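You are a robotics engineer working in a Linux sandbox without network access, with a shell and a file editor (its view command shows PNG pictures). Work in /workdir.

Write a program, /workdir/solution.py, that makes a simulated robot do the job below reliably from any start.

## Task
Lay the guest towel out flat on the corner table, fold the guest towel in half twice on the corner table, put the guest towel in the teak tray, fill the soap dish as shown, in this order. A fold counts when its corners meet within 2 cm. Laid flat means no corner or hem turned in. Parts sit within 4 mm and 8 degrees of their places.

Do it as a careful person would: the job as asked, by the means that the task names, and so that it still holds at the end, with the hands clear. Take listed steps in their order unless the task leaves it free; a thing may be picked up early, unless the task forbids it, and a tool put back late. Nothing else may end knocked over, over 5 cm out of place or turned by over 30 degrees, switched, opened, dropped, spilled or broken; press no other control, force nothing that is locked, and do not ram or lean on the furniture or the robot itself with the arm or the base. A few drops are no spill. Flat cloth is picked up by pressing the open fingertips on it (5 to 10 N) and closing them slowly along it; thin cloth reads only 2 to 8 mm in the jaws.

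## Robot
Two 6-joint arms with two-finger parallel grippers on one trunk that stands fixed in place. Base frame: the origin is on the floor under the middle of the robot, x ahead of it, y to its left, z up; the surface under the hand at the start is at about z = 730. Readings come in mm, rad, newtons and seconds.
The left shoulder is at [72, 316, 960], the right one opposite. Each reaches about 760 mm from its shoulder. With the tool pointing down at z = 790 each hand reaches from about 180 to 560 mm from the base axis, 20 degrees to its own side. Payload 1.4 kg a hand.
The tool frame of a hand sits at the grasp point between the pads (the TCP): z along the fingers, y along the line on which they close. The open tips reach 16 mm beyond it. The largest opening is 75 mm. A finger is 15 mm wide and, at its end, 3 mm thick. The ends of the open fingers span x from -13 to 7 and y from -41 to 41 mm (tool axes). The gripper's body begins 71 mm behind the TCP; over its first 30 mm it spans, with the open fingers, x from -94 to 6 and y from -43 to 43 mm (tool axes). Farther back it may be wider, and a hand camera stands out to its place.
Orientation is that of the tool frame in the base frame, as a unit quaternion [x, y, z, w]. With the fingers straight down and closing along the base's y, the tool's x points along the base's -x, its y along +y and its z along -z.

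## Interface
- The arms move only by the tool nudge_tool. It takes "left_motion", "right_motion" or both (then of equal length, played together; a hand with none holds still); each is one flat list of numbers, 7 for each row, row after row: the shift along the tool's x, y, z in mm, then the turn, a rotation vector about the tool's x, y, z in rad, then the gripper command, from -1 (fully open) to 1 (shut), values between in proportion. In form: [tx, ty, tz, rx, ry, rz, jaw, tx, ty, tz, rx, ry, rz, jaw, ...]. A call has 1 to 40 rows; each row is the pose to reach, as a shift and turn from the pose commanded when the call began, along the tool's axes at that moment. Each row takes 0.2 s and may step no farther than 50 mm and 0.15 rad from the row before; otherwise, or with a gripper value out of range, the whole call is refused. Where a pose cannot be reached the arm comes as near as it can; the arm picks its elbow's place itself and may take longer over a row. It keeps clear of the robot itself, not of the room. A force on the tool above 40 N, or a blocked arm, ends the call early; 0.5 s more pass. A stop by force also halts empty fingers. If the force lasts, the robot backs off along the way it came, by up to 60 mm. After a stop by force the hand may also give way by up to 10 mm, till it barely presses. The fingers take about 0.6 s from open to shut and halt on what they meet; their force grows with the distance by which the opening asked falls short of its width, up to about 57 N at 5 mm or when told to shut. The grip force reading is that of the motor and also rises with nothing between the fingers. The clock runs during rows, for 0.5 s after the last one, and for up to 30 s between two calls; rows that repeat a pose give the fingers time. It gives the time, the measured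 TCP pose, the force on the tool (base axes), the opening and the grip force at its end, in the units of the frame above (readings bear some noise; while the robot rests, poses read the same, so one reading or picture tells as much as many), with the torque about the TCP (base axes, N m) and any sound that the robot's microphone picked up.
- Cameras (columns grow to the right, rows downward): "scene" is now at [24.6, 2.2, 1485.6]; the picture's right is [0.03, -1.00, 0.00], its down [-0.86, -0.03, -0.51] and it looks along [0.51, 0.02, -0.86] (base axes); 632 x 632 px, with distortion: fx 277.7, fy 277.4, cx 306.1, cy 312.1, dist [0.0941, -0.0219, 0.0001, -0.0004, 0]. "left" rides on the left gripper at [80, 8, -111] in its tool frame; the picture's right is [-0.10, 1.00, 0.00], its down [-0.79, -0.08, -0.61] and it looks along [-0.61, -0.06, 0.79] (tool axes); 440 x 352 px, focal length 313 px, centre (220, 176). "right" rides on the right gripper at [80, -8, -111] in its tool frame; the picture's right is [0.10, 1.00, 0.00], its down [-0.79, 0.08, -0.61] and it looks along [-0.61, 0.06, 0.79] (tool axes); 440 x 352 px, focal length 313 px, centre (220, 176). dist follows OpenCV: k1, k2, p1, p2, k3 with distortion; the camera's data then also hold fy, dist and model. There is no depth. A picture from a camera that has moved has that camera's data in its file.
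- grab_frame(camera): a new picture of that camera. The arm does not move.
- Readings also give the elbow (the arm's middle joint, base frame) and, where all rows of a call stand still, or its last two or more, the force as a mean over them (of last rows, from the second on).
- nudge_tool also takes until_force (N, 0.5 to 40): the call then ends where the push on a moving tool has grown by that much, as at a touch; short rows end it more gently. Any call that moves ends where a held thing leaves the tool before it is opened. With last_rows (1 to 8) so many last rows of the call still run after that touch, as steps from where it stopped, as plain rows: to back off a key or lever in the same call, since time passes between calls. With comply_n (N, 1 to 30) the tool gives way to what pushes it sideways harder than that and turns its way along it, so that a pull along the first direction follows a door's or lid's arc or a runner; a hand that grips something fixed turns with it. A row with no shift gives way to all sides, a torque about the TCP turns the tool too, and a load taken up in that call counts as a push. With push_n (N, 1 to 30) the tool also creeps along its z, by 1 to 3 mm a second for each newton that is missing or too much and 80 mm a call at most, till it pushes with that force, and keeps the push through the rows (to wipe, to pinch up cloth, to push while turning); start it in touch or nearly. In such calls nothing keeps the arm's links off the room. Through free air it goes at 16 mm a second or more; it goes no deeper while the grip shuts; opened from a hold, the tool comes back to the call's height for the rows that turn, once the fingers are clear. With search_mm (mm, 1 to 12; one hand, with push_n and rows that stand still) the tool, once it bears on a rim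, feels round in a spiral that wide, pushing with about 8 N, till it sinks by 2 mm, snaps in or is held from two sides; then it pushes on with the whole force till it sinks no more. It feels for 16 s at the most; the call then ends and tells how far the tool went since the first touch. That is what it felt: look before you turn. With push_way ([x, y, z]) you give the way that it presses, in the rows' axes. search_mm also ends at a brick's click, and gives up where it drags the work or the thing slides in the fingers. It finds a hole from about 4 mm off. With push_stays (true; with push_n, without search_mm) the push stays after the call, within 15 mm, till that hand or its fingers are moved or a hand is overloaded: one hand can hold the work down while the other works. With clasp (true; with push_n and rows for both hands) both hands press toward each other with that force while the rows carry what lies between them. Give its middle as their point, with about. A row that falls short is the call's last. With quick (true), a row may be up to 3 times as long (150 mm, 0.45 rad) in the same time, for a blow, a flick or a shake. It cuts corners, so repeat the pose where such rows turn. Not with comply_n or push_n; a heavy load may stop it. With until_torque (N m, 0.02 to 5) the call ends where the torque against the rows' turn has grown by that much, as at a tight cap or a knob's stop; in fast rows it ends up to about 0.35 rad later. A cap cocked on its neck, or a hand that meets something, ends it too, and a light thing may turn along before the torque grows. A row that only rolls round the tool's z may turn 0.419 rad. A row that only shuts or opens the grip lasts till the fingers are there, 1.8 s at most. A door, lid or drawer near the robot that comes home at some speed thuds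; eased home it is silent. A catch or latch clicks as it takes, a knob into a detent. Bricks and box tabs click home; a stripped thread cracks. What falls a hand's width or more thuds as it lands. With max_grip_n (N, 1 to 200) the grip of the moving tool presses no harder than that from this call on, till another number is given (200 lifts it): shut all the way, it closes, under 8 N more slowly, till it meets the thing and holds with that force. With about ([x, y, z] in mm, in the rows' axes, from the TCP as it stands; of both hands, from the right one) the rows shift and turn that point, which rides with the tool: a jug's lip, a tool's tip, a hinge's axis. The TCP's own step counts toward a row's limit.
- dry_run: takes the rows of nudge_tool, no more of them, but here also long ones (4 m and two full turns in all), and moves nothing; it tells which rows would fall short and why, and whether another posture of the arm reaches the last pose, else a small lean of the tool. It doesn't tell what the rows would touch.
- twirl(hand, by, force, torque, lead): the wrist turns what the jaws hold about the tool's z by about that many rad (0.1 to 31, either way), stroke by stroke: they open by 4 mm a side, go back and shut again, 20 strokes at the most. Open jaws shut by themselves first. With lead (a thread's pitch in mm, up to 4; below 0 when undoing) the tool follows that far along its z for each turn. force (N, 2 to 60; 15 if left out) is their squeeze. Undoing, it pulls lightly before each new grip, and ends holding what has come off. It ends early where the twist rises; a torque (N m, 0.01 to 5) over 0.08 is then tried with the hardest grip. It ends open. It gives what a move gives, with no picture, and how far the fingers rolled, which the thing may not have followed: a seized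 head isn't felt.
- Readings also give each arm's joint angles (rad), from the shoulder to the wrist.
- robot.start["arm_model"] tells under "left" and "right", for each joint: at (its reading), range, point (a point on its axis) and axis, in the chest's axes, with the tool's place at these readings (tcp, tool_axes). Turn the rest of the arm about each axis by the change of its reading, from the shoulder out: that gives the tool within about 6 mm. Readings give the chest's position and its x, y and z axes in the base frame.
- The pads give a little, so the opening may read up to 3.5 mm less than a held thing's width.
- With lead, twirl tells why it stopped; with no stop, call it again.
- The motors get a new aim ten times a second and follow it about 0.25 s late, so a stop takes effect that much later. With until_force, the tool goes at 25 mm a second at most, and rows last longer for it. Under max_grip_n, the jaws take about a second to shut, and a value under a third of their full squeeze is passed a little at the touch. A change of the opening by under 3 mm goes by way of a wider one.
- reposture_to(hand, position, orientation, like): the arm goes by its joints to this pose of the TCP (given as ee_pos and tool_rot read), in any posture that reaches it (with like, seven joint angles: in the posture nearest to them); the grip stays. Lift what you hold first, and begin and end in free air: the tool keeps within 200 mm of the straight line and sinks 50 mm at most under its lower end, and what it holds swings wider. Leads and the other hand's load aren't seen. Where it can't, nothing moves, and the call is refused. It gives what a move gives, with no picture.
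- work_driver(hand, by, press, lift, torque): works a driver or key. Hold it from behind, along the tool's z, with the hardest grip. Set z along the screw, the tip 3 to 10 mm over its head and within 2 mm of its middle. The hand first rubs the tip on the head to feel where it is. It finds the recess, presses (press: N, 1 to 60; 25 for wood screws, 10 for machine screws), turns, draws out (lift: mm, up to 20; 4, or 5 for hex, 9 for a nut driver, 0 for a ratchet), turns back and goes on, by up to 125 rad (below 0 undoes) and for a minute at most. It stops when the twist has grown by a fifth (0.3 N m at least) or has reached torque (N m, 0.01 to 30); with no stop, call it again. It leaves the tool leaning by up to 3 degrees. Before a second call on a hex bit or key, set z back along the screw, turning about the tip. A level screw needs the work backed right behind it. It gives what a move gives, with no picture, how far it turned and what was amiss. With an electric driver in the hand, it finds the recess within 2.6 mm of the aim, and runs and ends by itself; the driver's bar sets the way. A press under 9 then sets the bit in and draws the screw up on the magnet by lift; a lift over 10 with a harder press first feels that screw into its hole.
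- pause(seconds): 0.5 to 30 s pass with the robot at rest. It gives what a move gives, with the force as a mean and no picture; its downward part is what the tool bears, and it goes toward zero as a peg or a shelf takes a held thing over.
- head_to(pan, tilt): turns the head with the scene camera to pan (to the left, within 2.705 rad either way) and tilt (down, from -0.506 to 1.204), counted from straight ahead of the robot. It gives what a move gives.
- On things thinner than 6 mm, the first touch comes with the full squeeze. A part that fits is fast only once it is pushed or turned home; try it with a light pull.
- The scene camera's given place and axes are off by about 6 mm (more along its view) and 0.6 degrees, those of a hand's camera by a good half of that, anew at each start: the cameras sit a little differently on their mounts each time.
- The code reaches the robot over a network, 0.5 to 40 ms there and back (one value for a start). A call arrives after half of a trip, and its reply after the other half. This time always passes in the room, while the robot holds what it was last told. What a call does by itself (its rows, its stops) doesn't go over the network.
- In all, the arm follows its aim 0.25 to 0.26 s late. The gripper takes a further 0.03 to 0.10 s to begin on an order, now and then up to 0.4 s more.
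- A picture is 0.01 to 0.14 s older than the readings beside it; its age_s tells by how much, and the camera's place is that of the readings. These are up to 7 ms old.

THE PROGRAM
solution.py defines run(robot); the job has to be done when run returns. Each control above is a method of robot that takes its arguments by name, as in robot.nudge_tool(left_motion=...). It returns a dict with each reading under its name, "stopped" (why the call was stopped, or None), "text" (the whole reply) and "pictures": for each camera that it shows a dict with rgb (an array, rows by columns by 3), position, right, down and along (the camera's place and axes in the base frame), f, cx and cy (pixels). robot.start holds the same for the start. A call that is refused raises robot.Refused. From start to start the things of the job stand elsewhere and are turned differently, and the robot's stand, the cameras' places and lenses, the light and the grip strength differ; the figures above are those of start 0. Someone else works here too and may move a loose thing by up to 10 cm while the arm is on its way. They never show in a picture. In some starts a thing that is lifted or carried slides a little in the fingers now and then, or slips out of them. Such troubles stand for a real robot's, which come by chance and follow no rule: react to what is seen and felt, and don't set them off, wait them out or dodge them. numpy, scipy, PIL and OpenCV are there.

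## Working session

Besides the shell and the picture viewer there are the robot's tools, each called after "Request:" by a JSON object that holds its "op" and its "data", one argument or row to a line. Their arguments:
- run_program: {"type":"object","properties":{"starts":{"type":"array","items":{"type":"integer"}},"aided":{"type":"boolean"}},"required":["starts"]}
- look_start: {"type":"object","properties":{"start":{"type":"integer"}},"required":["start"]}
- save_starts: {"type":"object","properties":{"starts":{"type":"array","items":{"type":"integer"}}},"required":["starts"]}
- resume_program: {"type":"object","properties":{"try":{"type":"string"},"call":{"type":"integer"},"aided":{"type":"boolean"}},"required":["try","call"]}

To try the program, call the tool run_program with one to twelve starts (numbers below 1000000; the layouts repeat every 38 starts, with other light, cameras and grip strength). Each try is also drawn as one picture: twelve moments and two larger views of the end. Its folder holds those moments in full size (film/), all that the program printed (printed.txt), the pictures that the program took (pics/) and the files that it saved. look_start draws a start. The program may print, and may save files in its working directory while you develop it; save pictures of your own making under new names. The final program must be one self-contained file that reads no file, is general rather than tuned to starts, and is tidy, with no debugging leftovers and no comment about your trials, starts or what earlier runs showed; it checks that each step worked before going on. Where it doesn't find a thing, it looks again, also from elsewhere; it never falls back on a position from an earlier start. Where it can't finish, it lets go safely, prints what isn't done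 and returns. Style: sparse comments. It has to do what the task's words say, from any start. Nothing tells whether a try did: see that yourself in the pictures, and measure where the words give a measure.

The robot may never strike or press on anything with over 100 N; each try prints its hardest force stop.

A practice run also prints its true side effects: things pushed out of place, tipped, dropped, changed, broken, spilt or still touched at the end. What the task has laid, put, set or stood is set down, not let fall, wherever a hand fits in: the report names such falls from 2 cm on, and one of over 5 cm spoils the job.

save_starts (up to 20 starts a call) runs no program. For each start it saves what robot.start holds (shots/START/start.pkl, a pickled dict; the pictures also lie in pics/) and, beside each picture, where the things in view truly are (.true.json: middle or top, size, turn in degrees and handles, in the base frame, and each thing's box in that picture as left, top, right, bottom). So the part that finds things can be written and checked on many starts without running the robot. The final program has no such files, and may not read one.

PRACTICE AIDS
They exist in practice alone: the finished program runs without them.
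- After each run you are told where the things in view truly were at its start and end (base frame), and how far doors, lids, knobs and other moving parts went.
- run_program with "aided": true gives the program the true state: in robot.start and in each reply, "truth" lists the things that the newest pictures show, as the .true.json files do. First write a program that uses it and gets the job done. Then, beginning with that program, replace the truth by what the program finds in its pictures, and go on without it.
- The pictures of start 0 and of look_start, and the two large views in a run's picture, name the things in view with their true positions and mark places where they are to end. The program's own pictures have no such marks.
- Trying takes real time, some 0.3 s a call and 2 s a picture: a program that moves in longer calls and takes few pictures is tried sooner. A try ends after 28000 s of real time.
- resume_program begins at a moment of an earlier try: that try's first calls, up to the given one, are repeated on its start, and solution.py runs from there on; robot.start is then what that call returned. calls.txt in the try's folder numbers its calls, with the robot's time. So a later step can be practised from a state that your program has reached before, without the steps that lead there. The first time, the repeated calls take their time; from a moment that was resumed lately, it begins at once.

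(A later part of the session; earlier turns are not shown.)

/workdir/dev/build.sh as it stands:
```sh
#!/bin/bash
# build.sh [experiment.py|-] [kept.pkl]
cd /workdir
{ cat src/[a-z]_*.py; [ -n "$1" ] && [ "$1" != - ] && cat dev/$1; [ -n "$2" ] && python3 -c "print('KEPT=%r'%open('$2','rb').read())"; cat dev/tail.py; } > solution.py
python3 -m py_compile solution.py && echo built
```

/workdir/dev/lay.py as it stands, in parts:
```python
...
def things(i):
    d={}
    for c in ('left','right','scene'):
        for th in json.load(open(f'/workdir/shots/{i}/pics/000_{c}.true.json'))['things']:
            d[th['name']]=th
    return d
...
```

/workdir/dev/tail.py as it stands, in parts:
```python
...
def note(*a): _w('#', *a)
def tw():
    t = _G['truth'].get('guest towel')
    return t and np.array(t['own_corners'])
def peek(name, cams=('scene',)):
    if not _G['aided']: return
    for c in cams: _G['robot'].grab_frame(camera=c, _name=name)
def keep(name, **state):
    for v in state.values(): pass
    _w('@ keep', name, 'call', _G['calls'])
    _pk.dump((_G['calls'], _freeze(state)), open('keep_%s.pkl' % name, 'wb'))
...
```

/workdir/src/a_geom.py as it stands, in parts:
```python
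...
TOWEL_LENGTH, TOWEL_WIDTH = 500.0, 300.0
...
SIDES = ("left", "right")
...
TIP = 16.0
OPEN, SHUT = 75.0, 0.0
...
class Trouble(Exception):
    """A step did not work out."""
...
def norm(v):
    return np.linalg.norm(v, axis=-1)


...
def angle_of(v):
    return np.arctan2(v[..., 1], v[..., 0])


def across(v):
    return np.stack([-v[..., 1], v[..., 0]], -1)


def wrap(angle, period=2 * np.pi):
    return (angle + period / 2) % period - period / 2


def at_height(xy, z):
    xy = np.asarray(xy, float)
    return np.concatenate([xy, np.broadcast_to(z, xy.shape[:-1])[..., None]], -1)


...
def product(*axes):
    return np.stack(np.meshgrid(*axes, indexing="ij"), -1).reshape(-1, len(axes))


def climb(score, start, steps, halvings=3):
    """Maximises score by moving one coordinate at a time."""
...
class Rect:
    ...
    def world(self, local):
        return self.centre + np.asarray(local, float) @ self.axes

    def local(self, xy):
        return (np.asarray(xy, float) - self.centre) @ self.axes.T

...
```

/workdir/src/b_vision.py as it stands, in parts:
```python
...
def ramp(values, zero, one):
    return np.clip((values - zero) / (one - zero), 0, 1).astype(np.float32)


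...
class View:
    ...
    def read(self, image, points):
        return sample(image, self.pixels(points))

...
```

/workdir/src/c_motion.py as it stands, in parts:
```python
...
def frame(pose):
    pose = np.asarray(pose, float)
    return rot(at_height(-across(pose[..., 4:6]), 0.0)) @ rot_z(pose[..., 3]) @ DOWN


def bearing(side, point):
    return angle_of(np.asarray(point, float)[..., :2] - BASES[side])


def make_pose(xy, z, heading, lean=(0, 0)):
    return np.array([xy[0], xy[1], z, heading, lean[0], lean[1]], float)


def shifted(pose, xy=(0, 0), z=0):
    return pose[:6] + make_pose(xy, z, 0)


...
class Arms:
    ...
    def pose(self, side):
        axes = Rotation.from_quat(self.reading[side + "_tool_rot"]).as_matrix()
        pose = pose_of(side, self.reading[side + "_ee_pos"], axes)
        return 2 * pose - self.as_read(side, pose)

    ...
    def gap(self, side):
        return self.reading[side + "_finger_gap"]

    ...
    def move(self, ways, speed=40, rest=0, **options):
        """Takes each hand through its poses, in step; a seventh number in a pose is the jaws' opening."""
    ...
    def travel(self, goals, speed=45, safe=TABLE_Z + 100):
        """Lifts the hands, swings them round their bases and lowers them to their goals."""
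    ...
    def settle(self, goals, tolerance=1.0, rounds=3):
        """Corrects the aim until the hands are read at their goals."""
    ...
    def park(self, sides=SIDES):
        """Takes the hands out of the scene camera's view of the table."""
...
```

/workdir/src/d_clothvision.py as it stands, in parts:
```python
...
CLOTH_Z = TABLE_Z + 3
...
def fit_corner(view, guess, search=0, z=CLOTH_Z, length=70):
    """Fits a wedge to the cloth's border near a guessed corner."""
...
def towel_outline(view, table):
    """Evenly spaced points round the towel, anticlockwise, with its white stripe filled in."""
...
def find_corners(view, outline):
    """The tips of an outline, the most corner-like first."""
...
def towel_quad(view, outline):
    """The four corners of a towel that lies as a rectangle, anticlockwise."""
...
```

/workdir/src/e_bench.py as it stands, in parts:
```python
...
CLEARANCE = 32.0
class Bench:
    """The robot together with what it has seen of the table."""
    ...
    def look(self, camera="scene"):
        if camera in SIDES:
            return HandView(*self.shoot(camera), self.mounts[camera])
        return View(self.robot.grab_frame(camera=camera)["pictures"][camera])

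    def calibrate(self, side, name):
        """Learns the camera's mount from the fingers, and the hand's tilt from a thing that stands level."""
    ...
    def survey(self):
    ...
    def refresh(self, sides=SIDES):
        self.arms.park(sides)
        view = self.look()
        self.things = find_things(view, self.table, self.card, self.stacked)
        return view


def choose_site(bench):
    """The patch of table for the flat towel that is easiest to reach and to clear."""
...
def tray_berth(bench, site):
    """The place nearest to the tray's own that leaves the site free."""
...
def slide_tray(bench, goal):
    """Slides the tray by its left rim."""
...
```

```bash
cd /workdir; cat > src/g_towel.py <<'E'
# ---------------------------------------------------------------- handling the towel

SIGNS = {"left": 1, "right": -1}
OTHER = {"left": "right", "right": "left"}
PINCH_OPENING = 52.0
TOUCH_Z = CLOTH_Z + TIP
PRESS = 17.0
PRESS_Z = TOUCH_Z - PRESS
NEAR = -TOWEL_WIDTH / 2


def pinch_point(corner, heading, margin=6):
    """Where to set the hand so that both fingertips stand just inside a corner."""
    inward = way(corner.out + np.pi + np.array([1, -1]) * (np.pi - corner.spread) / 2)
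    depths = margin + PINCH_OPENING / 2 * np.abs(inward @ across(way(heading))) + 8 * np.abs(inward @ way(heading))
    return corner.tip + np.linalg.solve(inward, depths)


def tips_at(xy, stance, above=0):
    """The pose with the fingertips that far above a place on the cloth."""
    return np.append(at_height(xy, CLOTH_Z + above) - TIP * frame(stance)[:, 2], stance[3:6])


def trailing(length, run):
    """Stops (distance gone, height of the fingertips) that lay hanging cloth down with its hem trailing."""
    heights = np.array([1.06, 0.85, 0.55, 0.25, 0]) * length
    return zip(np.array([0, 0.35, 0.72, 0.92, 1]) * length + np.array([0, 0.6, 0.8, 0.9, 1]) * (run - length), heights)


class Towel:
    """Lays the towel out on the site, a Rect whose first axis points away from the robot."""

    def __init__(self, bench, site):
        self.bench, self.arms, self.site = bench, bench.arms, site
        self.turns = {}

    def corners(self):
        view = self.bench.look()
        return find_corners(view, towel_outline(view, self.bench.table))

    def corner_stance(self, side, corner):
        turns = np.arange(-12, 12) * np.pi / 12
        costs = 0.5 * np.abs(wrap(turns, np.pi)) + 0.1 * np.abs(turns)
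        return self.arms.stance(side, at_height(corner.tip - 30 * way(corner.out), PRESS_Z), corner.out + turns, costs)

    def quad(self):
        """The corners of the towel's outline by name, as in ("near", "left")."""
        view = self.bench.look()
        outline = towel_outline(view, self.bench.table)
        corners = towel_quad(view, outline)
        first = np.argmax([np.cos(corner.out - self.site.yaw - np.pi / 4) for corner in corners])
        names = (("far", "left"), ("near", "left"), ("near", "right"), ("far", "right"))
        return dict(zip(names, corners[first:] + corners[:first])), outline

    def press(self, poses, tolerance=4):
        """Sets the fingertips down on the cloth."""
        arms = self.arms
        hover = {side: shifted(pose, z=16) for side, pose in poses.items()}
        arms.move({side: shifted(pose, arms.aim[side][:2] - arms.pose(side)[:2]) for side, pose in hover.items()}, speed=15, rest=1)
        arms.settle(hover, tolerance, 2)
        arms.move({side: shifted(arms.aim[side], z=pose[2] - PRESS - arms.aim[side][2]) for side, pose in poses.items()},
                  speed=15, rest=1)

    def gather(self, sides):
        """Closes the pressed fingertips along the cloth and lifts the pleat a little."""
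        arms = self.arms
        peek('press', sides)  #D
        arms.move({side: np.append(shifted(arms.aim[side], z=6), SHUT) for side in sides}, speed=12, rest=1)
        arms.move({side: shifted(arms.aim[side], z=45) for side in sides}, speed=20)
        self.check_hold(sides)

    def pinch(self, side, corner):
        """Pinches a corner, aiming by the hand camera."""
        stance, _ = self.corner_stance(side, corner)
        self.arms.travel({side: np.append(tips_at(pinch_point(corner, stance[3]), stance, 28), PINCH_OPENING)})
        seen = fit_corner(self.bench.look(side), corner, 27)
        note('pinch', side, corner.tip, 'seen', seen.tip - corner.tip, 'fit %.2f' % seen.fit, np.degrees([seen.out, seen.spread, *stance[3:]]))  #D
        if seen.fit < 0.15:
            raise Trouble("the towel's corner is not where it was")
        outward = self.site.yaw + SIGNS[side] * np.pi / 2
        self.turns[side] = outward + wrap(seen.out - outward) - stance[3]
        self.press({side: tips_at(pinch_point(seen, stance[3]), stance)})
        self.gather([side])

    def check_hold(self, sides):
        if any(self.arms.gap(side) < 1 for side in sides):
            raise Trouble("the towel is not in the fingers")

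    def holding(self, side, local, height, out):
        """The pose over a place on the site in which the held corner points out (counted towards its own side)."""
        xy = self.site.world(local)
        ahead = bearing(side, xy)
        heading = self.site.yaw + SIGNS[side] * out - self.turns[side]
        return make_pose(xy, TOUCH_Z + height, np.clip(heading, ahead - 1.8, ahead + 1.8))

    def carry(self, stops, span, out, **options):
        """Moves both hands abreast through (depth on the site, height) stops."""
        self.arms.move({side: [self.holding(side, (depth, SIGNS[side] * span / 2), height, out) for depth, height in stops]
                        for side in SIDES}, **{"speed": 25, **options})
        self.check_hold(SIDES)

    def stretch(self, depth, height, out, start, limit):
        """Parts the hands until the cloth holds them back; gives the span that it allows."""
        for span in np.arange(start, limit + 1, 25):
            self.carry([(depth, height)], span, out)
            reached = norm(self.arms.pose("left")[:3] - self.arms.pose("right")[:3])
            note('stretch', span, reached)  #D
            if span - reached > 11:
                break
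        return reached - 0.5 * (span - reached)

    def release(self, strokes, opening=PINCH_OPENING):
        """Undoes the pinches: the fingertips spread the cloth as they open, and stroke it out."""
        arms = self.arms
        arms.move({side: [np.append(shifted(arms.aim[side], z=-14), SHUT),
                          np.append(shifted(arms.aim[side], 0.5 * stroke, -12), opening),
                          np.append(shifted(arms.aim[side], stroke, -10), opening)]
                   for side, stroke in strokes.items()}, speed=10, rest=1)
        arms.move({side: shifted(arms.aim[side], z=90) for side in strokes}, speed=20)

    def draw_tail(self, side):
        """Lets the towel hang from one hand, then trails it so that its lowest corner lies free."""
        sign = SIGNS[side]
        top = self.site.world((-40, -sign * 130))
        ahead = bearing(side, top)
        start = self.arms.aim[side]
        hanging = make_pose(top, 1330, ahead, 1.5 * way(ahead))
        rising = make_pose((start[:2] + top) / 2, 1080, (start[3] + ahead) / 2, 0.6 * way(ahead))
        self.arms.move({side: [rising, hanging]}, speed=30, rest=3)
        self.check_hold([side])
        peek('hang')  #D
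        self.arms.move({side: [self.holding(side, (-40, sign * aside), height, np.pi / 2)
                               for aside, height in ((70, 460), (250, 360), (290, 230))]}, speed=25)
        self.check_hold([side])

    def spread(self):
        """Works from any heap to a hold on both ends of a long edge."""
        arms = self.arms
        arms.park()
        options = [(self.corner_stance(side, corner), side, corner) for corner in self.corners()[:4] for side in SIDES]
        _, first, corner = min(options, key=lambda o: 0.05 * o[0][1] - o[2].quality
                               - 0.03 * SIGNS[o[1]] * np.sin(o[2].out - self.site.yaw))
        self.pinch(first, corner)
        self.draw_tail(first)
        second = OTHER[first]
        self.pinch(second, max(self.corners(), key=lambda c: SIGNS[second] * self.site.local(c.tip)[1] + 60 * c.quality))
        span = self.stretch(NEAR + 250, 280, np.pi / 2, 480, 580) - 10
        peek('diag')  #D
        self.carry([(NEAR + 270 - gone, max(height, 30)) for gone, height in trailing(220, 260)], span, np.pi / 2)
        arms.move({second: self.holding(second, (NEAR + 5, SIGNS[second] * 230), 8, np.pi / 2)})
        self.release({second: np.zeros(2)})
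        arms.park([second])
        expected = self.site.world((NEAR + 220, SIGNS[second] * 130))
        self.pinch(second, min(self.corners(), key=lambda c: norm(c.tip - expected) - 100 * c.quality))

    def lay(self):
        span = self.stretch(NEAR + 30, 320, np.pi / 4, 400, 500)
        self.carry([(NEAR - 35, 315)], span, np.pi / 4, rest=3)
        peek('edge')  #D
        self.carry([(NEAR - 35 + gone, height + 2) for gone, height in trailing(275, 300)], span, np.pi / 4, speed=20)
        peek('laid')  #D
        self.release({side: np.array([16, SIGNS[side] * 20]) @ self.site.axes for side in SIDES})
        peek('free', SIDES)  #D
        self.arms.park()

    def trail(self, ends, direction, length, run):
        """Lays the hanging halves down on each other; the hands go that way and let go at the ends."""
        arms, stops = self.arms, list(trailing(length, run))
        ways = {side: [shifted(end, (gone - run) * direction, height) for gone, height in stops] for side, end in ends.items()}
        arms.move({side: [shifted(arms.aim[side], z=way[0][2] + 15 - arms.aim[side][2]), shifted(way[0], z=15)]
                   for side, way in ways.items()}, speed=20, rest=3)
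        peek('up'); pairs()  #D
        arms.move(ways, speed=20, rest=1)
        self.check_hold(ends)
        peek('down'); pairs()  #D
        arms.move({side: [np.append(shifted(end, 15 * direction, 5), 60), shifted(end, 35 * direction, 75)]
                   for side, end in ends.items()}, speed=14)

    def fold_lengthwise(self):
        """Lifts the towel by the two ends of its middle line and trails both halves down together."""
        arms, site = self.arms, self.site
        quad, _ = self.quad()
        corners = {side: quad["near", side] for side in SIDES}

        def on_edge(side, distance, above=0):
            corner = corners[side]
            along = corner.out + np.pi + SIGNS[side] * corner.spread / 2
            spot = corner.tip + distance * way(along) - 20 * SIGNS[side] * across(way(along))
            middle = at_height(spot + (TOWEL_WIDTH / 2 - distance) * way(along), TOUCH_Z)
            return tips_at(spot, arms.stance(side, middle, along + np.array([-0.5, 0.5]) * np.pi)[0], above)

        arms.travel({side: np.append(on_edge(side, 75, 28), PINCH_OPENING) for side in SIDES})
        for distance, search in ((85, 27), (TOWEL_WIDTH / 2 + 6, 6)):
            corners = {side: fit_corner(self.bench.look(side), corners[side], search, length=100,
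                                        z=CLOTH_Z if search > 6 else (arms.pose(side)[:3] + TIP * frame(arms.pose(side))[:, 2])[2]) for side in SIDES}
            note('near', [(c.tip, np.degrees([c.out, c.spread]), round(c.fit, 2)) for c in corners.values()])  #D
            arms.move({side: shifted(arms.aim[side], z=TOUCH_Z + 20 - arms.aim[side][2]) for side in SIDES}, speed=20)
            poses = {side: on_edge(side, distance) for side in SIDES}
            self.press(poses, 1.5)
            note('miss', [arms.pose(s) - poses[s] for s in SIDES])  #D
        self.gather(SIDES)
        span = TOWEL_LENGTH - 40
        ends = {side: make_pose(site.world((NEAR + 60, SIGNS[side] * span / 2)), TOUCH_Z + 2,
                                pose[3] - wrap(pose[3] - site.yaw - np.pi / 2, np.pi)) for side, pose in poses.items()}
        self.trail(ends, -site.axes[0], 130, 210)
E
cat >> dev/tail.py <<'E'
def pairs(t=''):
    K = tw()
    if K is not None: note('PAIRS', t, '3-0', K[3]-K[0], '2-1', K[2]-K[1], '1-0', K[1]-K[0], 'max', int(norm(K[:,None]-K).max()))
E
cat > dev/x8.py <<'E'
def side_view(w,s,xy,h,name):
    a=w.arms; a.travel({s:np.append(make_pose(np.array(xy)-70*way(h),770,h,0.5*way(h)),75)}); peek(name,[s])
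def fold2(w):
    a=w.arms; b=w.bench; site=w.site
    Q,o=w.quad(); c=np.mean([q.tip for q in Q.values()],0); h=angle_of(Q['near','left'].tip-Q['near','right'].tip)-np.pi/2
    s='right'; P=make_pose(c,TOUCH_Z+3,h)
    a.travel({s:np.append(shifted(P,z=25),70)}); v=b.look(s)
    m=(1-v.colours['teal'])*ramp(v.light,-1.5,-1)*v.clear
    def sc(t):
        t=np.asarray(t)[...,None,:]; u,d=product(np.linspace(-45,45,19),[-16,-13,-7,-4,4,7,13,16]).T
        pts=c+way(h+t[...,1])*u[:,None]+across(way(h))*(d+t[...,0])[...,None]
        return (v.read(m,at_height(pts,738))*np.sign(10-abs(d))).mean(-1)
    T=product(np.arange(-35,36,2),np.arange(-3,4)*.05); t,val=climb(sc,T[sc(T).argmax()],[1,.02]); note('stripe',t[0],np.degrees(t[1]),val)
    P=make_pose(c+across(way(h))*t[0],TOUCH_Z+3,h+t[1]); w.press({s:P},1.5); note('miss',a.pose(s)-P); w.gather([s]); peek('held',[s])
    w.trail({s:make_pose(site.world((0,170)),TOUCH_Z+7,site.yaw)},site.axes[1],220,320)
def experiment(robot):
    b=Bench(robot); b.survey(); a=b.arms
    b.calibrate('left','dish'); b.calibrate('right','tray'); b.refresh()
    site=choose_site(b); home=b.things['tray']
    note('site',site.centre,b.table.local(site.centre),{n:int(site.gap(r)) for n,r in b.things.items()})
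    if site.gap(home)<CLEARANCE: slide_tray(b,tray_berth(b,site))
    w=Towel(b,site); keep('heap',w=w,home=home); w.spread(); keep('edge',w=w,home=home); w.lay(); keep('flat',w=w,home=home)
    w.fold_lengthwise(); K=tw(); K=K[np.argsort(K[:,1])]
    side_view(w,'left',K[3,:2]-[50,0],-1.57,'end'); a.park(); peek('half'); pairs('half'); keep('half',w=w,home=home)
    fold2(w); a.park(); peek('quarter'); pairs('quarter'); keep('quarter',w=w,home=home)
    side_view(w,'right',tw().mean(0)[:2]-[50,0],1.57,'end')
E
dev/build.sh x8.py
```

```text
built
```

Request:
{"op": "run_program", "data": {
  "starts": [2,9,17,24,33,13],
  "aided": true
}}

```text
start 2: the program ran to its end; ended at 221 s after 123 calls; force stops 0; side effects: none; picture: runs/020_start2/film.png
truly, at the start (base frame, mm): guest towel middle [342.0, -125.0, 753.0], its own corners [[376.0, -24.0, 733.0], [297.0, -169.0, 733.0], [317.0, -290.0, 733.0], [432.0, -25.0, 733.0]], 24% lying open; corner table top [495.0, -170.0, 730.0], turned -90.0 degrees; vanity tray top [424.0, -401.0, 736.0], turned -89.0 degrees; soap drainer middle [317.0, 299.0, 741.0], turned 66.0 degrees; soap bar middle [333.0, 147.0, 740.0], turned -42.0 degrees; dish lid middle [533.0, 249.0, 756.0], turned 95.0 degrees; soap dish middle [432.0, 220.0, 738.0], turned -90.0 degrees; teak tray middle [424.0, -401.0, 744.0], turned -89.0 degrees
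truly, at the end (base frame, mm): guest towel middle [392.0, -139.0, 742.0], its own corners [[466.0, -257.0, 738.0], [430.0, -270.0, 738.0], [489.0, -241.0, 733.0], [465.0, -248.0, 733.0]], 27% lying open; corner table top [495.0, -170.0, 730.0], turned -90.0 degrees; soap drainer middle [317.0, 299.0, 741.0], turned 66.0 degrees; soap bar middle [333.0, 147.0, 740.0], turned -42.0 degrees; dish lid middle [533.0, 249.0, 756.0], turned 95.0 degrees; teak tray middle [421.0, -608.0, 744.0], turned -91.0 degrees
calls 123 sim 221.3 real 673

start 9: the program ran to its end; ended at 168 s after 96 calls; force stops 0; side effects: guest towel is still touched; picture: runs/020_start9/film.png
truly, at the start (base frame, mm): guest towel middle [451.0, 95.0, 754.0], its own corners [[446.0, 203.0, 733.0], [427.0, 37.0, 733.0], [494.0, -72.0, 733.0], [496.0, 221.0, 733.0]], 23% lying open; vanity tray top [574.0, -323.0, 736.0], turned -90.0 degrees; soap drainer middle [368.0, 417.0, 741.0], turned -3.0 degrees; soap bar middle [323.0, 280.0, 740.0], turned 47.0 degrees; dish lid middle [570.0, 356.0, 756.0], turned -96.0 degrees; soap dish middle [482.0, 370.0, 738.0], turned -90.0 degrees
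truly, at the end (base frame, mm): guest towel middle [490.0, 17.0, 742.0], its own corners [[350.0, 248.0, 733.0], [464.0, -30.0, 733.0], [577.0, -266.0, 734.0], [546.0, 206.0, 737.0]], 50% lying open; corner table top [545.0, -20.0, 730.0], turned -90.0 degrees; soap bar middle [323.0, 280.0, 740.0], turned 47.0 degrees; dish lid middle [570.0, 356.0, 756.0], turned -96.0 degrees; soap dish middle [482.0, 370.0, 738.0], turned -90.0 degrees; leaflet middle [743.0, 313.0, 863.0], turned -91.0 degrees; teak tray middle [577.0, -427.0, 744.0], turned -88.0 degrees
=tw(); K=K[np.argsort(K[:,1])]
    ~~~~~~~~~~~~~~~~~^^
  File "solution.py", line 1064, in fold_lengthwise
    self.gather(SIDES)
    ~~~~~~~~~~~^^^^^^^
  File "solution.py", line 933, in gather
    self.check_hold(sides)
    ~~~~~~~~~~~~~~~^^^^^^^
  File "solution.py", line 950, in check_hold
    raise Trouble("the towel is not in the fingers")
<run_path>.Trouble: the towel is not in the fingers

calls 96 sim 167.6 real 511

start 17: the program ran to its end; ended at 208 s after 120 calls; force stops 0; side effects: none; picture: runs/020_start17/film.png
truly, at the start (base frame, mm): guest towel middle [376.0, 196.0, 753.0], its own corners [[378.0, 302.0, 733.0], [349.0, 139.0, 733.0], [409.0, 27.0, 733.0], [420.0, 320.0, 733.0]], 23% lying open; corner table top [495.0, 80.0, 730.0], turned -90.0 degrees; vanity tray top [439.0, -254.0, 736.0], turned -74.0 degrees; soap drainer middle [289.0, 532.0, 741.0], turned 136.0 degrees; soap bar middle [341.0, 408.0, 740.0], turned -4.0 degrees; dish lid middle [541.0, 511.0, 756.0], turned -94.0 degrees; soap dish middle [432.0, 470.0, 738.0], turned -90.0 degrees; teak tray middle [439.0, -254.0, 744.0], turned -74.0 degrees
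truly, at the end (base frame, mm): guest towel middle [399.0, 103.0, 742.0], its own corners [[469.0, -19.0, 733.0], [466.0, -25.0, 736.0], [491.0, 0.0, 737.0], [477.0, 12.0, 733.0]], 27% lying open; corner table top [495.0, 80.0, 730.0], turned -90.0 degrees; vanity tray top [439.0, -362.0, 736.0], turned -91.0 degrees; soap drainer middle [289.0, 532.0, 741.0], turned 136.0 degrees; soap bar middle [341.0, 408.0, 740.0], turned -4.0 degrees; dish lid middle [541.0, 511.0, 756.0], turned -94.0 degrees; teak tray middle [439.0, -362.0, 744.0], turned -91.0 degrees
calls 120 sim 208.1 real 628

start 24: the program ran to its end; ended at 168 s after 96 calls; force stops 0; side effects: vanity tray is still touched; picture: runs/020_start24/film.png
truly, at the start (base frame, mm): guest towel middle [460.0, 30.0, 753.0], its own corners [[512.0, 121.0, 733.0], [406.0, -8.0, 733.0], [410.0, -126.0, 733.0], [560.0, 113.0, 733.0]], 24% lying open; corner table top [595.0, -20.0, 730.0], turned -90.0 degrees; vanity tray top [522.0, -286.0, 736.0], turned -98.0 degrees; soap drainer middle [427.0, 374.0, 741.0], turned -83.0 degrees; soap bar middle [325.0, 306.0, 740.0], turned 85.0 degrees; dish lid middle [624.0, 316.0, 756.0], turned -79.0 degrees; teak tray middle [522.0, -286.0, 744.0], turned -98.0 degrees; soap dish middle [532.0, 370.0, 738.0], turned -90.0 degrees
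truly, at the end (base frame, mm): guest towel middle [599.0, -56.0, 745.0], its own corners [[691.0, 153.0, 738.0], [472.0, -206.0, 740.0], [635.0, -303.0, 733.0], [638.0, 155.0, 733.0]], 31% lying open; corner table top [595.0, -20.0, 730.0], turned -90.0 degrees; vanity tray top [604.0, -446.0, 736.0], turned -96.0 degrees; soap drainer middle [427.0, 374.0, 741.0], turned -83.0 degrees; soap bar middle [325.0, 306.0, 740.0], turned 85.0 degrees; teak tray middle [604.0, -446.0, 744.0], turned -96.0 degrees; leaflet middle [793.0, 312.0, 863.0], turned -91.0 degrees; soap dish middle [532.0, 370.0, 738.0], turned -90.0 degrees
=tw(); K=K[np.argsort(K[:,1])]
    ~~~~~~~~~~~~~~~~~^^
  File "solution.py", line 1064, in fold_lengthwise
    self.gather(SIDES)
    ~~~~~~~~~~~^^^^^^^
  File "solution.py", line 933, in gather
    self.check_hold(sides)
    ~~~~~~~~~~~~~~~^^^^^^^
  File "solution.py", line 950, in check_hold
    raise Trouble("the towel is not in the fingers")
<run_path>.Trouble: the towel is not in the fingers

calls 96 sim 168.5 real 572

start 33: the program ran to its end; ended at 97 s after 48 calls; force stops 0; side effects: none; picture: runs/020_start33/film.png
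truly, at the start (base frame, mm): guest towel middle [430.0, -55.0, 753.0], its own corners [[436.0, 49.0, 733.0], [398.0, -111.0, 733.0], [451.0, -224.0, 733.0], [490.0, 64.0, 733.0]], 25% lying open; vanity tray top [466.0, -383.0, 736.0], turned -89.0 degrees; soap drainer middle [380.0, 316.0, 741.0], turned -121.0 degrees; soap bar middle [317.0, 165.0, 740.0], turned -20.0 degrees; dish lid middle [585.0, 303.0, 756.0], turned -83.0 degrees; soap dish middle [482.0, 270.0, 738.0], turned -90.0 degrees; teak tray middle [466.0, -383.0, 744.0], turned -89.0 degrees
truly, at the end (base frame, mm): guest towel middle [430.0, -55.0, 753.0], its own corners [[436.0, 49.0, 733.0], [398.0, -111.0, 733.0], [451.0, -224.0, 733.0], [490.0, 64.0, 733.0]], 25% lying open; vanity tray top [485.0, -540.0, 736.0], turned -83.0 degrees; soap drainer middle [380.0, 316.0, 741.0], turned -121.0 degrees; soap bar middle [317.0, 165.0, 740.0], turned -20.0 degrees; dish lid middle [585.0, 303.0, 756.0], turned -83.0 degrees
n run
    try: _main(_G['robot'])
         ~~~~~^^^^^^^^^^^^^
  File "solution.py", line 1089, in experiment
    if site.gap(home)<CLEARANCE: slide_tray(b,tray_berth(b,site))
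                                 ~~~~~~~~~~^^^^^^^^^^^^^^^^^^^^^^
  File "solution.py", line 861, in slide_tray
    raise Trouble("the tray did not slide to its place")
<run_path>.Trouble: the tray did not slide to its place

calls 48 sim 97.3 real 178

start 13: the program ran to its end; ended at 215 s after 125 calls; force stops 0; side effects: none; picture: runs/020_start13/film.png
truly, at the start (base frame, mm): guest towel middle [441.0, 12.0, 753.0], its own corners [[465.0, 114.0, 733.0], [400.0, -37.0, 733.0], [431.0, -154.0, 733.0], [520.0, 121.0, 733.0]], 24% lying open; vanity tray top [449.0, -269.0, 736.0], turned -94.0 degrees; soap drainer middle [296.0, 470.0, 741.0], turned 155.0 degrees; soap bar middle [311.0, 271.0, 740.0], turned -95.0 degrees; dish lid middle [533.0, 403.0, 756.0], turned -94.0 degrees; teak tray middle [449.0, -269.0, 744.0], turned -94.0 degrees; soap dish middle [432.0, 370.0, 738.0], turned -90.0 degrees
truly, at the end (base frame, mm): guest towel middle [386.0, 1.0, 742.0], its own corners [[456.0, -136.0, 733.0], [466.0, -111.0, 741.0], [460.0, -107.0, 750.0], [466.0, -94.0, 733.0]], 27% lying open; corner table top [495.0, -20.0, 730.0], turned -90.0 degrees; vanity tray top [450.0, -432.0, 736.0], turned -90.0 degrees; soap drainer middle [296.0, 470.0, 741.0], turned 155.0 degrees; soap bar middle [311.0, 271.0, 740.0], turned -95.0 degrees; dish lid middle [533.0, 403.0, 756.0], turned -94.0 degrees; teak tray middle [450.0, -432.0, 744.0], turned -90.0 degrees
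calls 125 sim 214.6 real 689
```

```bash
cd /workdir && ls && ls src dev runs | head -120 && wc -l src/* && cat src/a_geom.py src/c_motion.py
```

```text
__pycache__
dev
pics
runs
shots
solution.py
src
start0
v
dev:
base0.py
build.sh
col.py
dishfits.pkl
e1.py
e2.py
e3.py
e4.py
e5.py
e6.py
e7.py
feas.py
fit0.py
kin0.py
lamp.py
lay.py
load.py
mont.py
sh.py
show.py
t_corner.py
t_part.py
t_site.py
t_survey.py
tail.py
tops.py
x1.py
x2.py
x3.py
x4.py
x5.py
x6.py
x7.py
x8.py
z.py

runs:
003_start0
004_start34
005_start34
006_start34
007_start34
008_start34
009_start34
010_start34
011_start0
011_start14
011_start18
011_start22
011_start3
011_start31
011_start33
011_start6
012_start17
012_start2
012_start24
012_start25
012_start35
012_start9
013_start2
014_start2
015_start2
016_start2
017_start2
018_start2
019_start13
019_start18
019_start27
019_start3
019_start33
019_start8
020_start13
020_start17
020_start2
020_start24
020_start33
020_start9

src:
a_geom.py
b_vision.py
c_motion.py
d_clothvision.py
d_partvision.py
e_bench.py
g_towel.py
  149 src/a_geom.py
  194 src/b_vision.py
  204 src/c_motion.py
   71 src/d_clothvision.py
  118 src/d_partvision.py
  127 src/e_bench.py
  205 src/g_towel.py
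 1068 total
"""Lays out a guest towel, folds it twice, puts it in the tray and fills the soap dish.

Lengths are in mm, angles in rad. A pose is (x, y, z, heading, lean_x, lean_y): the hand
camera looks along the heading, and the lean is the way the fingers point off the vertical.
"""
import cv2
import numpy as np
from scipy import ndimage
from scipy.optimize import least_squares
from scipy.spatial.transform import Rotation

TABLE_Z = 730.0
TABLE_SIZE = (590.0, 1130.0)
TOWEL_LENGTH, TOWEL_WIDTH = 500.0, 300.0
SIZES = {"tray": (320.0, 220.0, 28.0), "dish": (107.0, 67.0, 17.0), "lid": (107.0, 67.0, 29.0),
         "drainer": (96.0, 56.0, 22.0), "bar": (68.0, 40.0, 21.0)}
COLOURS = {"tray": "wood", "dish": "blue", "lid": "blue", "drainer": "wood", "bar": "pink"}
KNOB_HEIGHT = 45.0
CARD_WIDTH, CARD_HEIGHT, CARD_SLOPE = 420.0, 265.0, 0.362

SIDES = ("left", "right")
BASES = {"left": np.array([60.0, 300.0]), "right": np.array([60.0, -300.0])}
PLATE_FRONT, PLATE_SIDE, PLATE_Z = 160.0, 420.0, 893.0
TIP = 16.0
OPEN, SHUT = 75.0, 0.0
UP = np.array([0.0, 0.0, 1.0])
DOWN = np.diag([-1.0, 1.0, -1.0])


class Trouble(Exception):
    """A step did not work out."""


# ---------------------------------------------------------------- geometry

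def norm(v):
    return np.linalg.norm(v, axis=-1)


def unit(v):
    return v / np.maximum(norm(v), 1e-9)[..., None]


def way(angle):
    return np.stack([np.cos(angle), np.sin(angle)], -1)


def angle_of(v):
    return np.arctan2(v[..., 1], v[..., 0])


def across(v):
    return np.stack([-v[..., 1], v[..., 0]], -1)


def wrap(angle, period=2 * np.pi):
    return (angle + period / 2) % period - period / 2


def at_height(xy, z):
    xy = np.asarray(xy, float)
    return np.concatenate([xy, np.broadcast_to(z, xy.shape[:-1])[..., None]], -1)


def rot(vector):
    return Rotation.from_rotvec(vector).as_matrix()


def rot_z(angle):
    return rot(np.multiply.outer(angle, UP))


def rot_vector(matrix):
    return Rotation.from_matrix(matrix).as_rotvec()


def product(*axes):
    return np.stack(np.meshgrid(*axes, indexing="ij"), -1).reshape(-1, len(axes))


def climb(score, start, steps, halvings=3):
    """Maximises score by moving one coordinate at a time."""
    best, top = np.array(start, float), score(np.array(start, float))
    for scale in 0.5 ** np.arange(halvings + 1):
        for _ in range(12):
            trials = best + scale * np.vstack([np.diag(steps), -np.diag(steps)])
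            values = [score(trial) for trial in trials]
            if max(values) <= top:
                break
            best, top = trials[np.argmax(values)], max(values)
    return best, top


class Rect:
    """A rectangle on the table; size[0] runs along yaw."""

    def __init__(self, centre, yaw, size):
        self.centre, self.yaw = np.array(centre[:2], float), float(yaw)
        self.size = np.array(size[:2], float)
        self.axes = np.array([way(self.yaw), across(way(self.yaw))])

    def world(self, local):
        return self.centre + np.asarray(local, float) @ self.axes

    def local(self, xy):
        return (np.asarray(xy, float) - self.centre) @ self.axes.T

    def corners(self):
        return self.world(np.array([[1, 1], [1, -1], [-1, -1], [-1, 1]]) * self.size / 2)

    def outline(self, count=8):
        corners = self.corners()
        return np.linspace(corners, np.roll(corners, -1, 0), count, endpoint=False, axis=1).reshape(-1, 2)

    def grown(self, margin):
        return Rect(self.centre, self.yaw, self.size + 2 * np.asarray(margin))

    def distance(self, xy):
        return box_distance(self.local(xy), self.size / 2)

    def gap(self, other):
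        return min(self.distance(other.outline()).min(), other.distance(self.outline()).min())


def box_distance(local, half):
    excess = np.abs(local) - half
    return norm(np.maximum(excess, 0)) + np.minimum(excess.max(-1), 0)


class Grid:
    """Cells over a Rect: columns along its first axis, rows along its second."""

    def __init__(self, rect, step):
        self.rect, self.step = rect, step
        columns, rows = (rect.size / step).astype(int)
        self.shape = rows, columns
        self.points = self.xy(np.dstack(np.meshgrid(np.arange(columns), np.arange(rows))))

    def xy(self, cells):
        return self.rect.world(np.asarray(cells) * self.step - self.rect.size / 2)

    def cells(self, xy):
        return (self.rect.local(xy) + self.rect.size / 2) / self.step

    def peak(self, image):
        _, value, _, cell = cv2.minMaxLoc(image)
        return value, self.xy(cell)


# ---------------------------------------------------------------- arms

FINGER_BALLS = [(-3, y, 0, 14) for y in (-28, 28)] + [(-12, y, -45, 25) for y in (-42, 42)]
BODY_BALLS = [(-15, -42, -88, 28), (-15, 42, -88, 28), (-62, -14, -102, 36), (-62, 14, -102, 36),
              (-44, 0, -166, 42), (86, 0, -118, 30)]
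BALLS = np.array(FINGER_BALLS + BODY_BALLS, float)
UPPER_ARM, FOREARM, WRIST = 264.0, 252.24, 74.0
LEANS = np.array(sorted(product(*[np.arange(-1.2, 1.21, 0.05)] * 2), key=norm))


def frame(pose):
    pose = np.asarray(pose, float)
    return rot(at_height(-across(pose[..., 4:6]), 0.0)) @ rot_z(pose[..., 3]) @ DOWN


def bearing(side, point):
    return angle_of(np.asarray(point, float)[..., :2] - BASES[side])


def make_pose(xy, z, heading, lean=(0, 0)):
    return np.array([xy[0], xy[1], z, heading, lean[0], lean[1]], float)


def shifted(pose, xy=(0, 0), z=0):
    return pose[:6] + make_pose(xy, z, 0)


def pose_of(side, position, axes):
    lean = unit(axes[:2, 2]) * np.arccos(np.clip(-axes[2, 2], -1, 1))
    level = frame(make_pose((0, 0), 0, 0, lean)).T @ axes
    out = bearing(side, position)
    return make_pose(position, position[2], out + wrap(-angle_of(level[:, 0]) - out), lean)


def arm_chain(side, poses):
    """For each pose the slack to the joint limits (in about mm), and balls that enclose the arm."""
    axes = frame(poses)
    fingers = axes[:, :, 2]
    palm = poses[:, :3] - 166.3 * fingers - 44 * axes[:, :, 0]
    out = at_height(way(bearing(side, palm)), 0.0)
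    aside = np.cross(UP, out)
    swing = np.arcsin(np.clip((fingers * aside).sum(1), -1, 1))[:, None]
    pitch = np.arctan2(-fingers[:, 2], (fingers * out).sum(1))[:, None]
    link = np.cos(pitch) * out - np.sin(pitch) * UP
    level = np.cos(swing) * aside - np.sin(swing) * link
    roll = np.arccos(np.clip((axes[:, :, 1] * level).sum(1), -1, 1))
    shoulder, wrist = at_height(BASES[side], 960.0) + 20 * out, palm - WRIST * link
    span = norm(wrist - shoulder)
    bend = np.arccos(np.clip((span ** 2 - UPPER_ARM ** 2 - FOREARM ** 2) / (2 * UPPER_ARM * FOREARM), -1, 1))
    tip = np.arctan2(((wrist - shoulder) * out).sum(1), (wrist - shoulder)[:, 2])
    tip -= np.arctan2(FOREARM * np.sin(bend), UPPER_ARM + FOREARM * np.cos(bend))
    flex = pitch[:, 0] - tip - bend + 1.3306
    joints = np.min([2.74 - bend, 1.49 - np.abs(flex), 1.3 - np.abs(swing[:, 0]), 2.01 - roll, tip + 1.0], 0)
    elbow = shoulder + UPPER_ARM * (np.sin(tip)[:, None] * out + np.cos(tip)[:, None] * UP)
    hand = poses[:, None, :3] + BALLS[:, :3] @ axes.transpose(0, 2, 1)
    centres = np.concatenate([hand, np.stack([wrist, (wrist + elbow) / 2], 1)], 1)
    return np.minimum(509 - span, 100 * joints), centres, np.append(BALLS[:, 3], [45, 45])


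class Arms:
    """Moves the hands through poses in the base frame, clear of the known obstacles."""

    def __init__(self, robot):
        self.robot, self.reading = robot, robot.start
        self.obstacles = [(Rect((PLATE_FRONT - 130, 0), 0, (260, 2 * PLATE_SIDE)), PLATE_Z - 16, PLATE_Z)]
        self.swing = {"left": 0.6, "right": 0.0}
        self.tilt = {side: np.zeros(2) for side in SIDES}
        self.aim = {side: np.append(self.pose(side), OPEN) for side in SIDES}
        self.adrift = set(SIDES)

    def pose(self, side):
        axes = Rotation.from_quat(self.reading[side + "_tool_rot"]).as_matrix()
        pose = pose_of(side, self.reading[side + "_ee_pos"], axes)
        return 2 * pose - self.as_read(side, pose)

    def as_read(self, side, poses):
        """The poses less the tilt (outward, sideways) that the hand has beyond its readings."""
        poses = np.array(poses, float)
        out = way(bearing(side, poses))
        poses[..., 4:6] -= out * self.tilt[side][0] + across(out) * self.tilt[side][1]
        return poses

    def add_tilt(self, side, tilt):
        told = self.as_read(side, self.aim[side])
        self.tilt[side] += tilt
        self.aim[side] += told - self.as_read(side, self.aim[side])

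    def gap(self, side):
        return self.reading[side + "_finger_gap"]

    def slack(self, side, poses):
        """How far each pose stays from joint limits and obstacles; negative if it will not do."""
        slack, centres, radii = arm_chain(side, np.atleast_2d(self.as_read(side, poses)))
        above = (centres[..., 2] - radii)[:, len(FINGER_BALLS):].min(1) - TABLE_Z
        slack = np.minimum(slack, above - 12)
        for rect, low, high in self.obstacles:
            local = at_height(rect.local(centres[..., :2]), centres[..., 2] - (low + high) / 2)
            gaps = box_distance(local, np.append(rect.size, high - low) / 2) - radii
            slack = np.minimum(slack, gaps.min(1) - 8)
        return slack

    def eased(self, side, pose):
        """The pose with as little extra lean as makes it possible."""
        for leans in (LEANS[:1], LEANS[:150], LEANS):
            trials = np.tile(pose, (len(leans), 1))
            trials[:, 4:6] += leans
            slack = np.minimum(self.slack(side, trials), 0)
            if slack.max() == 0:
                break
        return trials[slack.argmax()]

    def stance(self, side, point, headings, costs=0, cant=0.1):
        """The best pose at a point for one of the headings, with the fingertips nearly level, and its cost."""
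        headings = np.atleast_1d(headings)
        out = bearing(side, point)
        index, ahead, aside = product(range(len(headings)), np.arange(-0.6, 0.66, 0.04), np.linspace(-cant, cant, 9)).T
        index = index.astype(int)
        heading = out + wrap(headings[index] - out)
        lean = way(heading) * ahead[:, None] + across(way(heading)) * aside[:, None]
        poses = np.column_stack([np.tile(point, (len(index), 1)), heading, lean])
        cost = np.broadcast_to(costs, headings.shape)[index] + np.abs(ahead) + 0.4 * np.abs(aside) / max(cant, 0.1)
        cost += 0.03 * np.abs(heading - out) + np.where(self.slack(side, poses) < 3, np.inf, 0)
        return poses[cost.argmin()], cost.min()

    def move(self, ways, speed=40, rest=0, **options):
        """Takes each hand through its poses, in step; a seventh number in a pose is the jaws' opening."""
        paths = {side: [self.aim[side]] for side in ways}
        for goals in zip(*[np.atleast_2d(poses) if isinstance(poses, np.ndarray) else poses for poses in ways.values()]):
            legs = [(paths[side][-1], self.eased(side, np.append(goal, paths[side][-1][6])[:7]))
                    for side, goal in zip(ways, goals)]
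            count = max(self._rows_for(start, end, speed) for start, end in legs)
            for side, (start, end) in zip(ways, legs):
                paths[side] += [self.eased(side, pose) for pose in np.linspace(start, end, count + 1)[1:]]
        paths = np.stack([paths[side] for side in ways], 1)
        rows = []
        for start, end in zip(paths, paths[1:]):
            count = max(self._rows_for(*leg, 49, 0.148) for leg in zip(start, end))
            rows += list(np.linspace(start, end, count + 1)[1:])
        rows += rows[-1:] * rest
        return all(self._send(list(ways), np.array(rows[k:k + 40]), options) for k in range(0, len(rows), 40))

    @staticmethod
    def _rows_for(start, end, speed, turn=0.12):
        step = end - start
        return int(np.ceil(max(norm(step[:3]) / speed, abs(step[6]) / speed, 1,
                               8 * norm(rot_vector(frame(start + step / 8) @ frame(start).T)) / turn,
                               8 * norm(rot_vector(frame(end - step / 8) @ frame(end).T)) / turn)))

    def _send(self, sides, rows, options):
        motions = {}
        for side, path in zip(sides, rows.transpose(1, 0, 2)):
            axes, path = frame(self.as_read(side, self.aim[side])), self.as_read(side, path)
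            steps = [(path[:, :3] - self.aim[side][:3]) @ axes, rot_vector(axes.T @ frame(path)),
                     np.clip(1 - 2 * path[:, 6:] / OPEN, -1, 1)]
            motions[side + "_motion"] = np.hstack(steps).ravel().tolist()
        self.reading = self.robot.nudge_tool(**motions, **options)
        done = not self.reading["stopped"] and "short" not in self.reading["text"]
        for side, goal in zip(sides, rows[-1]):
            self.aim[side] = goal if done else np.append(self.pose(side), goal[6])
        if not done:
            self.adrift.update(sides)
        return done

    def grip(self, sides, opening, speed=25, **options):
        return self.move({side: np.append(self.aim[side][:6], opening) for side in sides}, speed, **options)

    def travel(self, goals, speed=45, safe=TABLE_Z + 100):
        """Lifts the hands, swings them round their bases and lowers them to their goals."""
        ways = {}
        for side, goal in goals.items():
            ends = np.array([self.aim[side], np.append(goal, self.aim[side][6])[:7]])
            ends[:, 2] = np.maximum(ends[:, 2], safe)
            poses = np.linspace(*ends, 4)
            radii, angles = np.linspace(*norm(ends[:, :2] - BASES[side]), 4), np.linspace(*bearing(side, ends), 4)
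            poses[:, :2] = BASES[side] + radii[:, None] * way(angles)
            ways[side] = list(poses) + [goal]
        return self.move(ways, speed)

    def settle(self, goals, tolerance=1.0, rounds=3):
        """Corrects the aim until the hands are read at their goals."""
        for _ in range(rounds):
            misses = {side: goal[:6] - self.pose(side) for side, goal in goals.items()}
            if max(max(norm(miss[:3]), 60 * norm(miss[3:])) for miss in misses.values()) < tolerance:
                break
            limit = np.repeat([15, 0.08], 3)
            self.move({side: self.aim[side][:6] + np.clip(miss, -limit, limit) for side, miss in misses.items()})

    def park(self, sides=SIDES):
        """Takes the hands out of the scene camera's view of the table."""
        goals = {}
        for side in sides:
            out = self.swing[side]
            goal = make_pose(BASES[side] + 330 * way(out), 1210, out, 1.5 * way(out))
            if norm(goal - self.aim[side][:6]) > 1:
                goals[side] = goal
        if goals:
            self.travel(goals)
        for side in self.adrift & set(goals):
            turn = Rotation.from_matrix(frame(self.as_read(side, goals[side]))).as_quat()
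            self.reading = self.robot.reposture_to(hand=side, position=goals[side][:3].tolist(), orientation=turn.tolist())
            self.aim[side] = np.append(goals[side], self.aim[side][6])
            self.adrift.remove(side)
```

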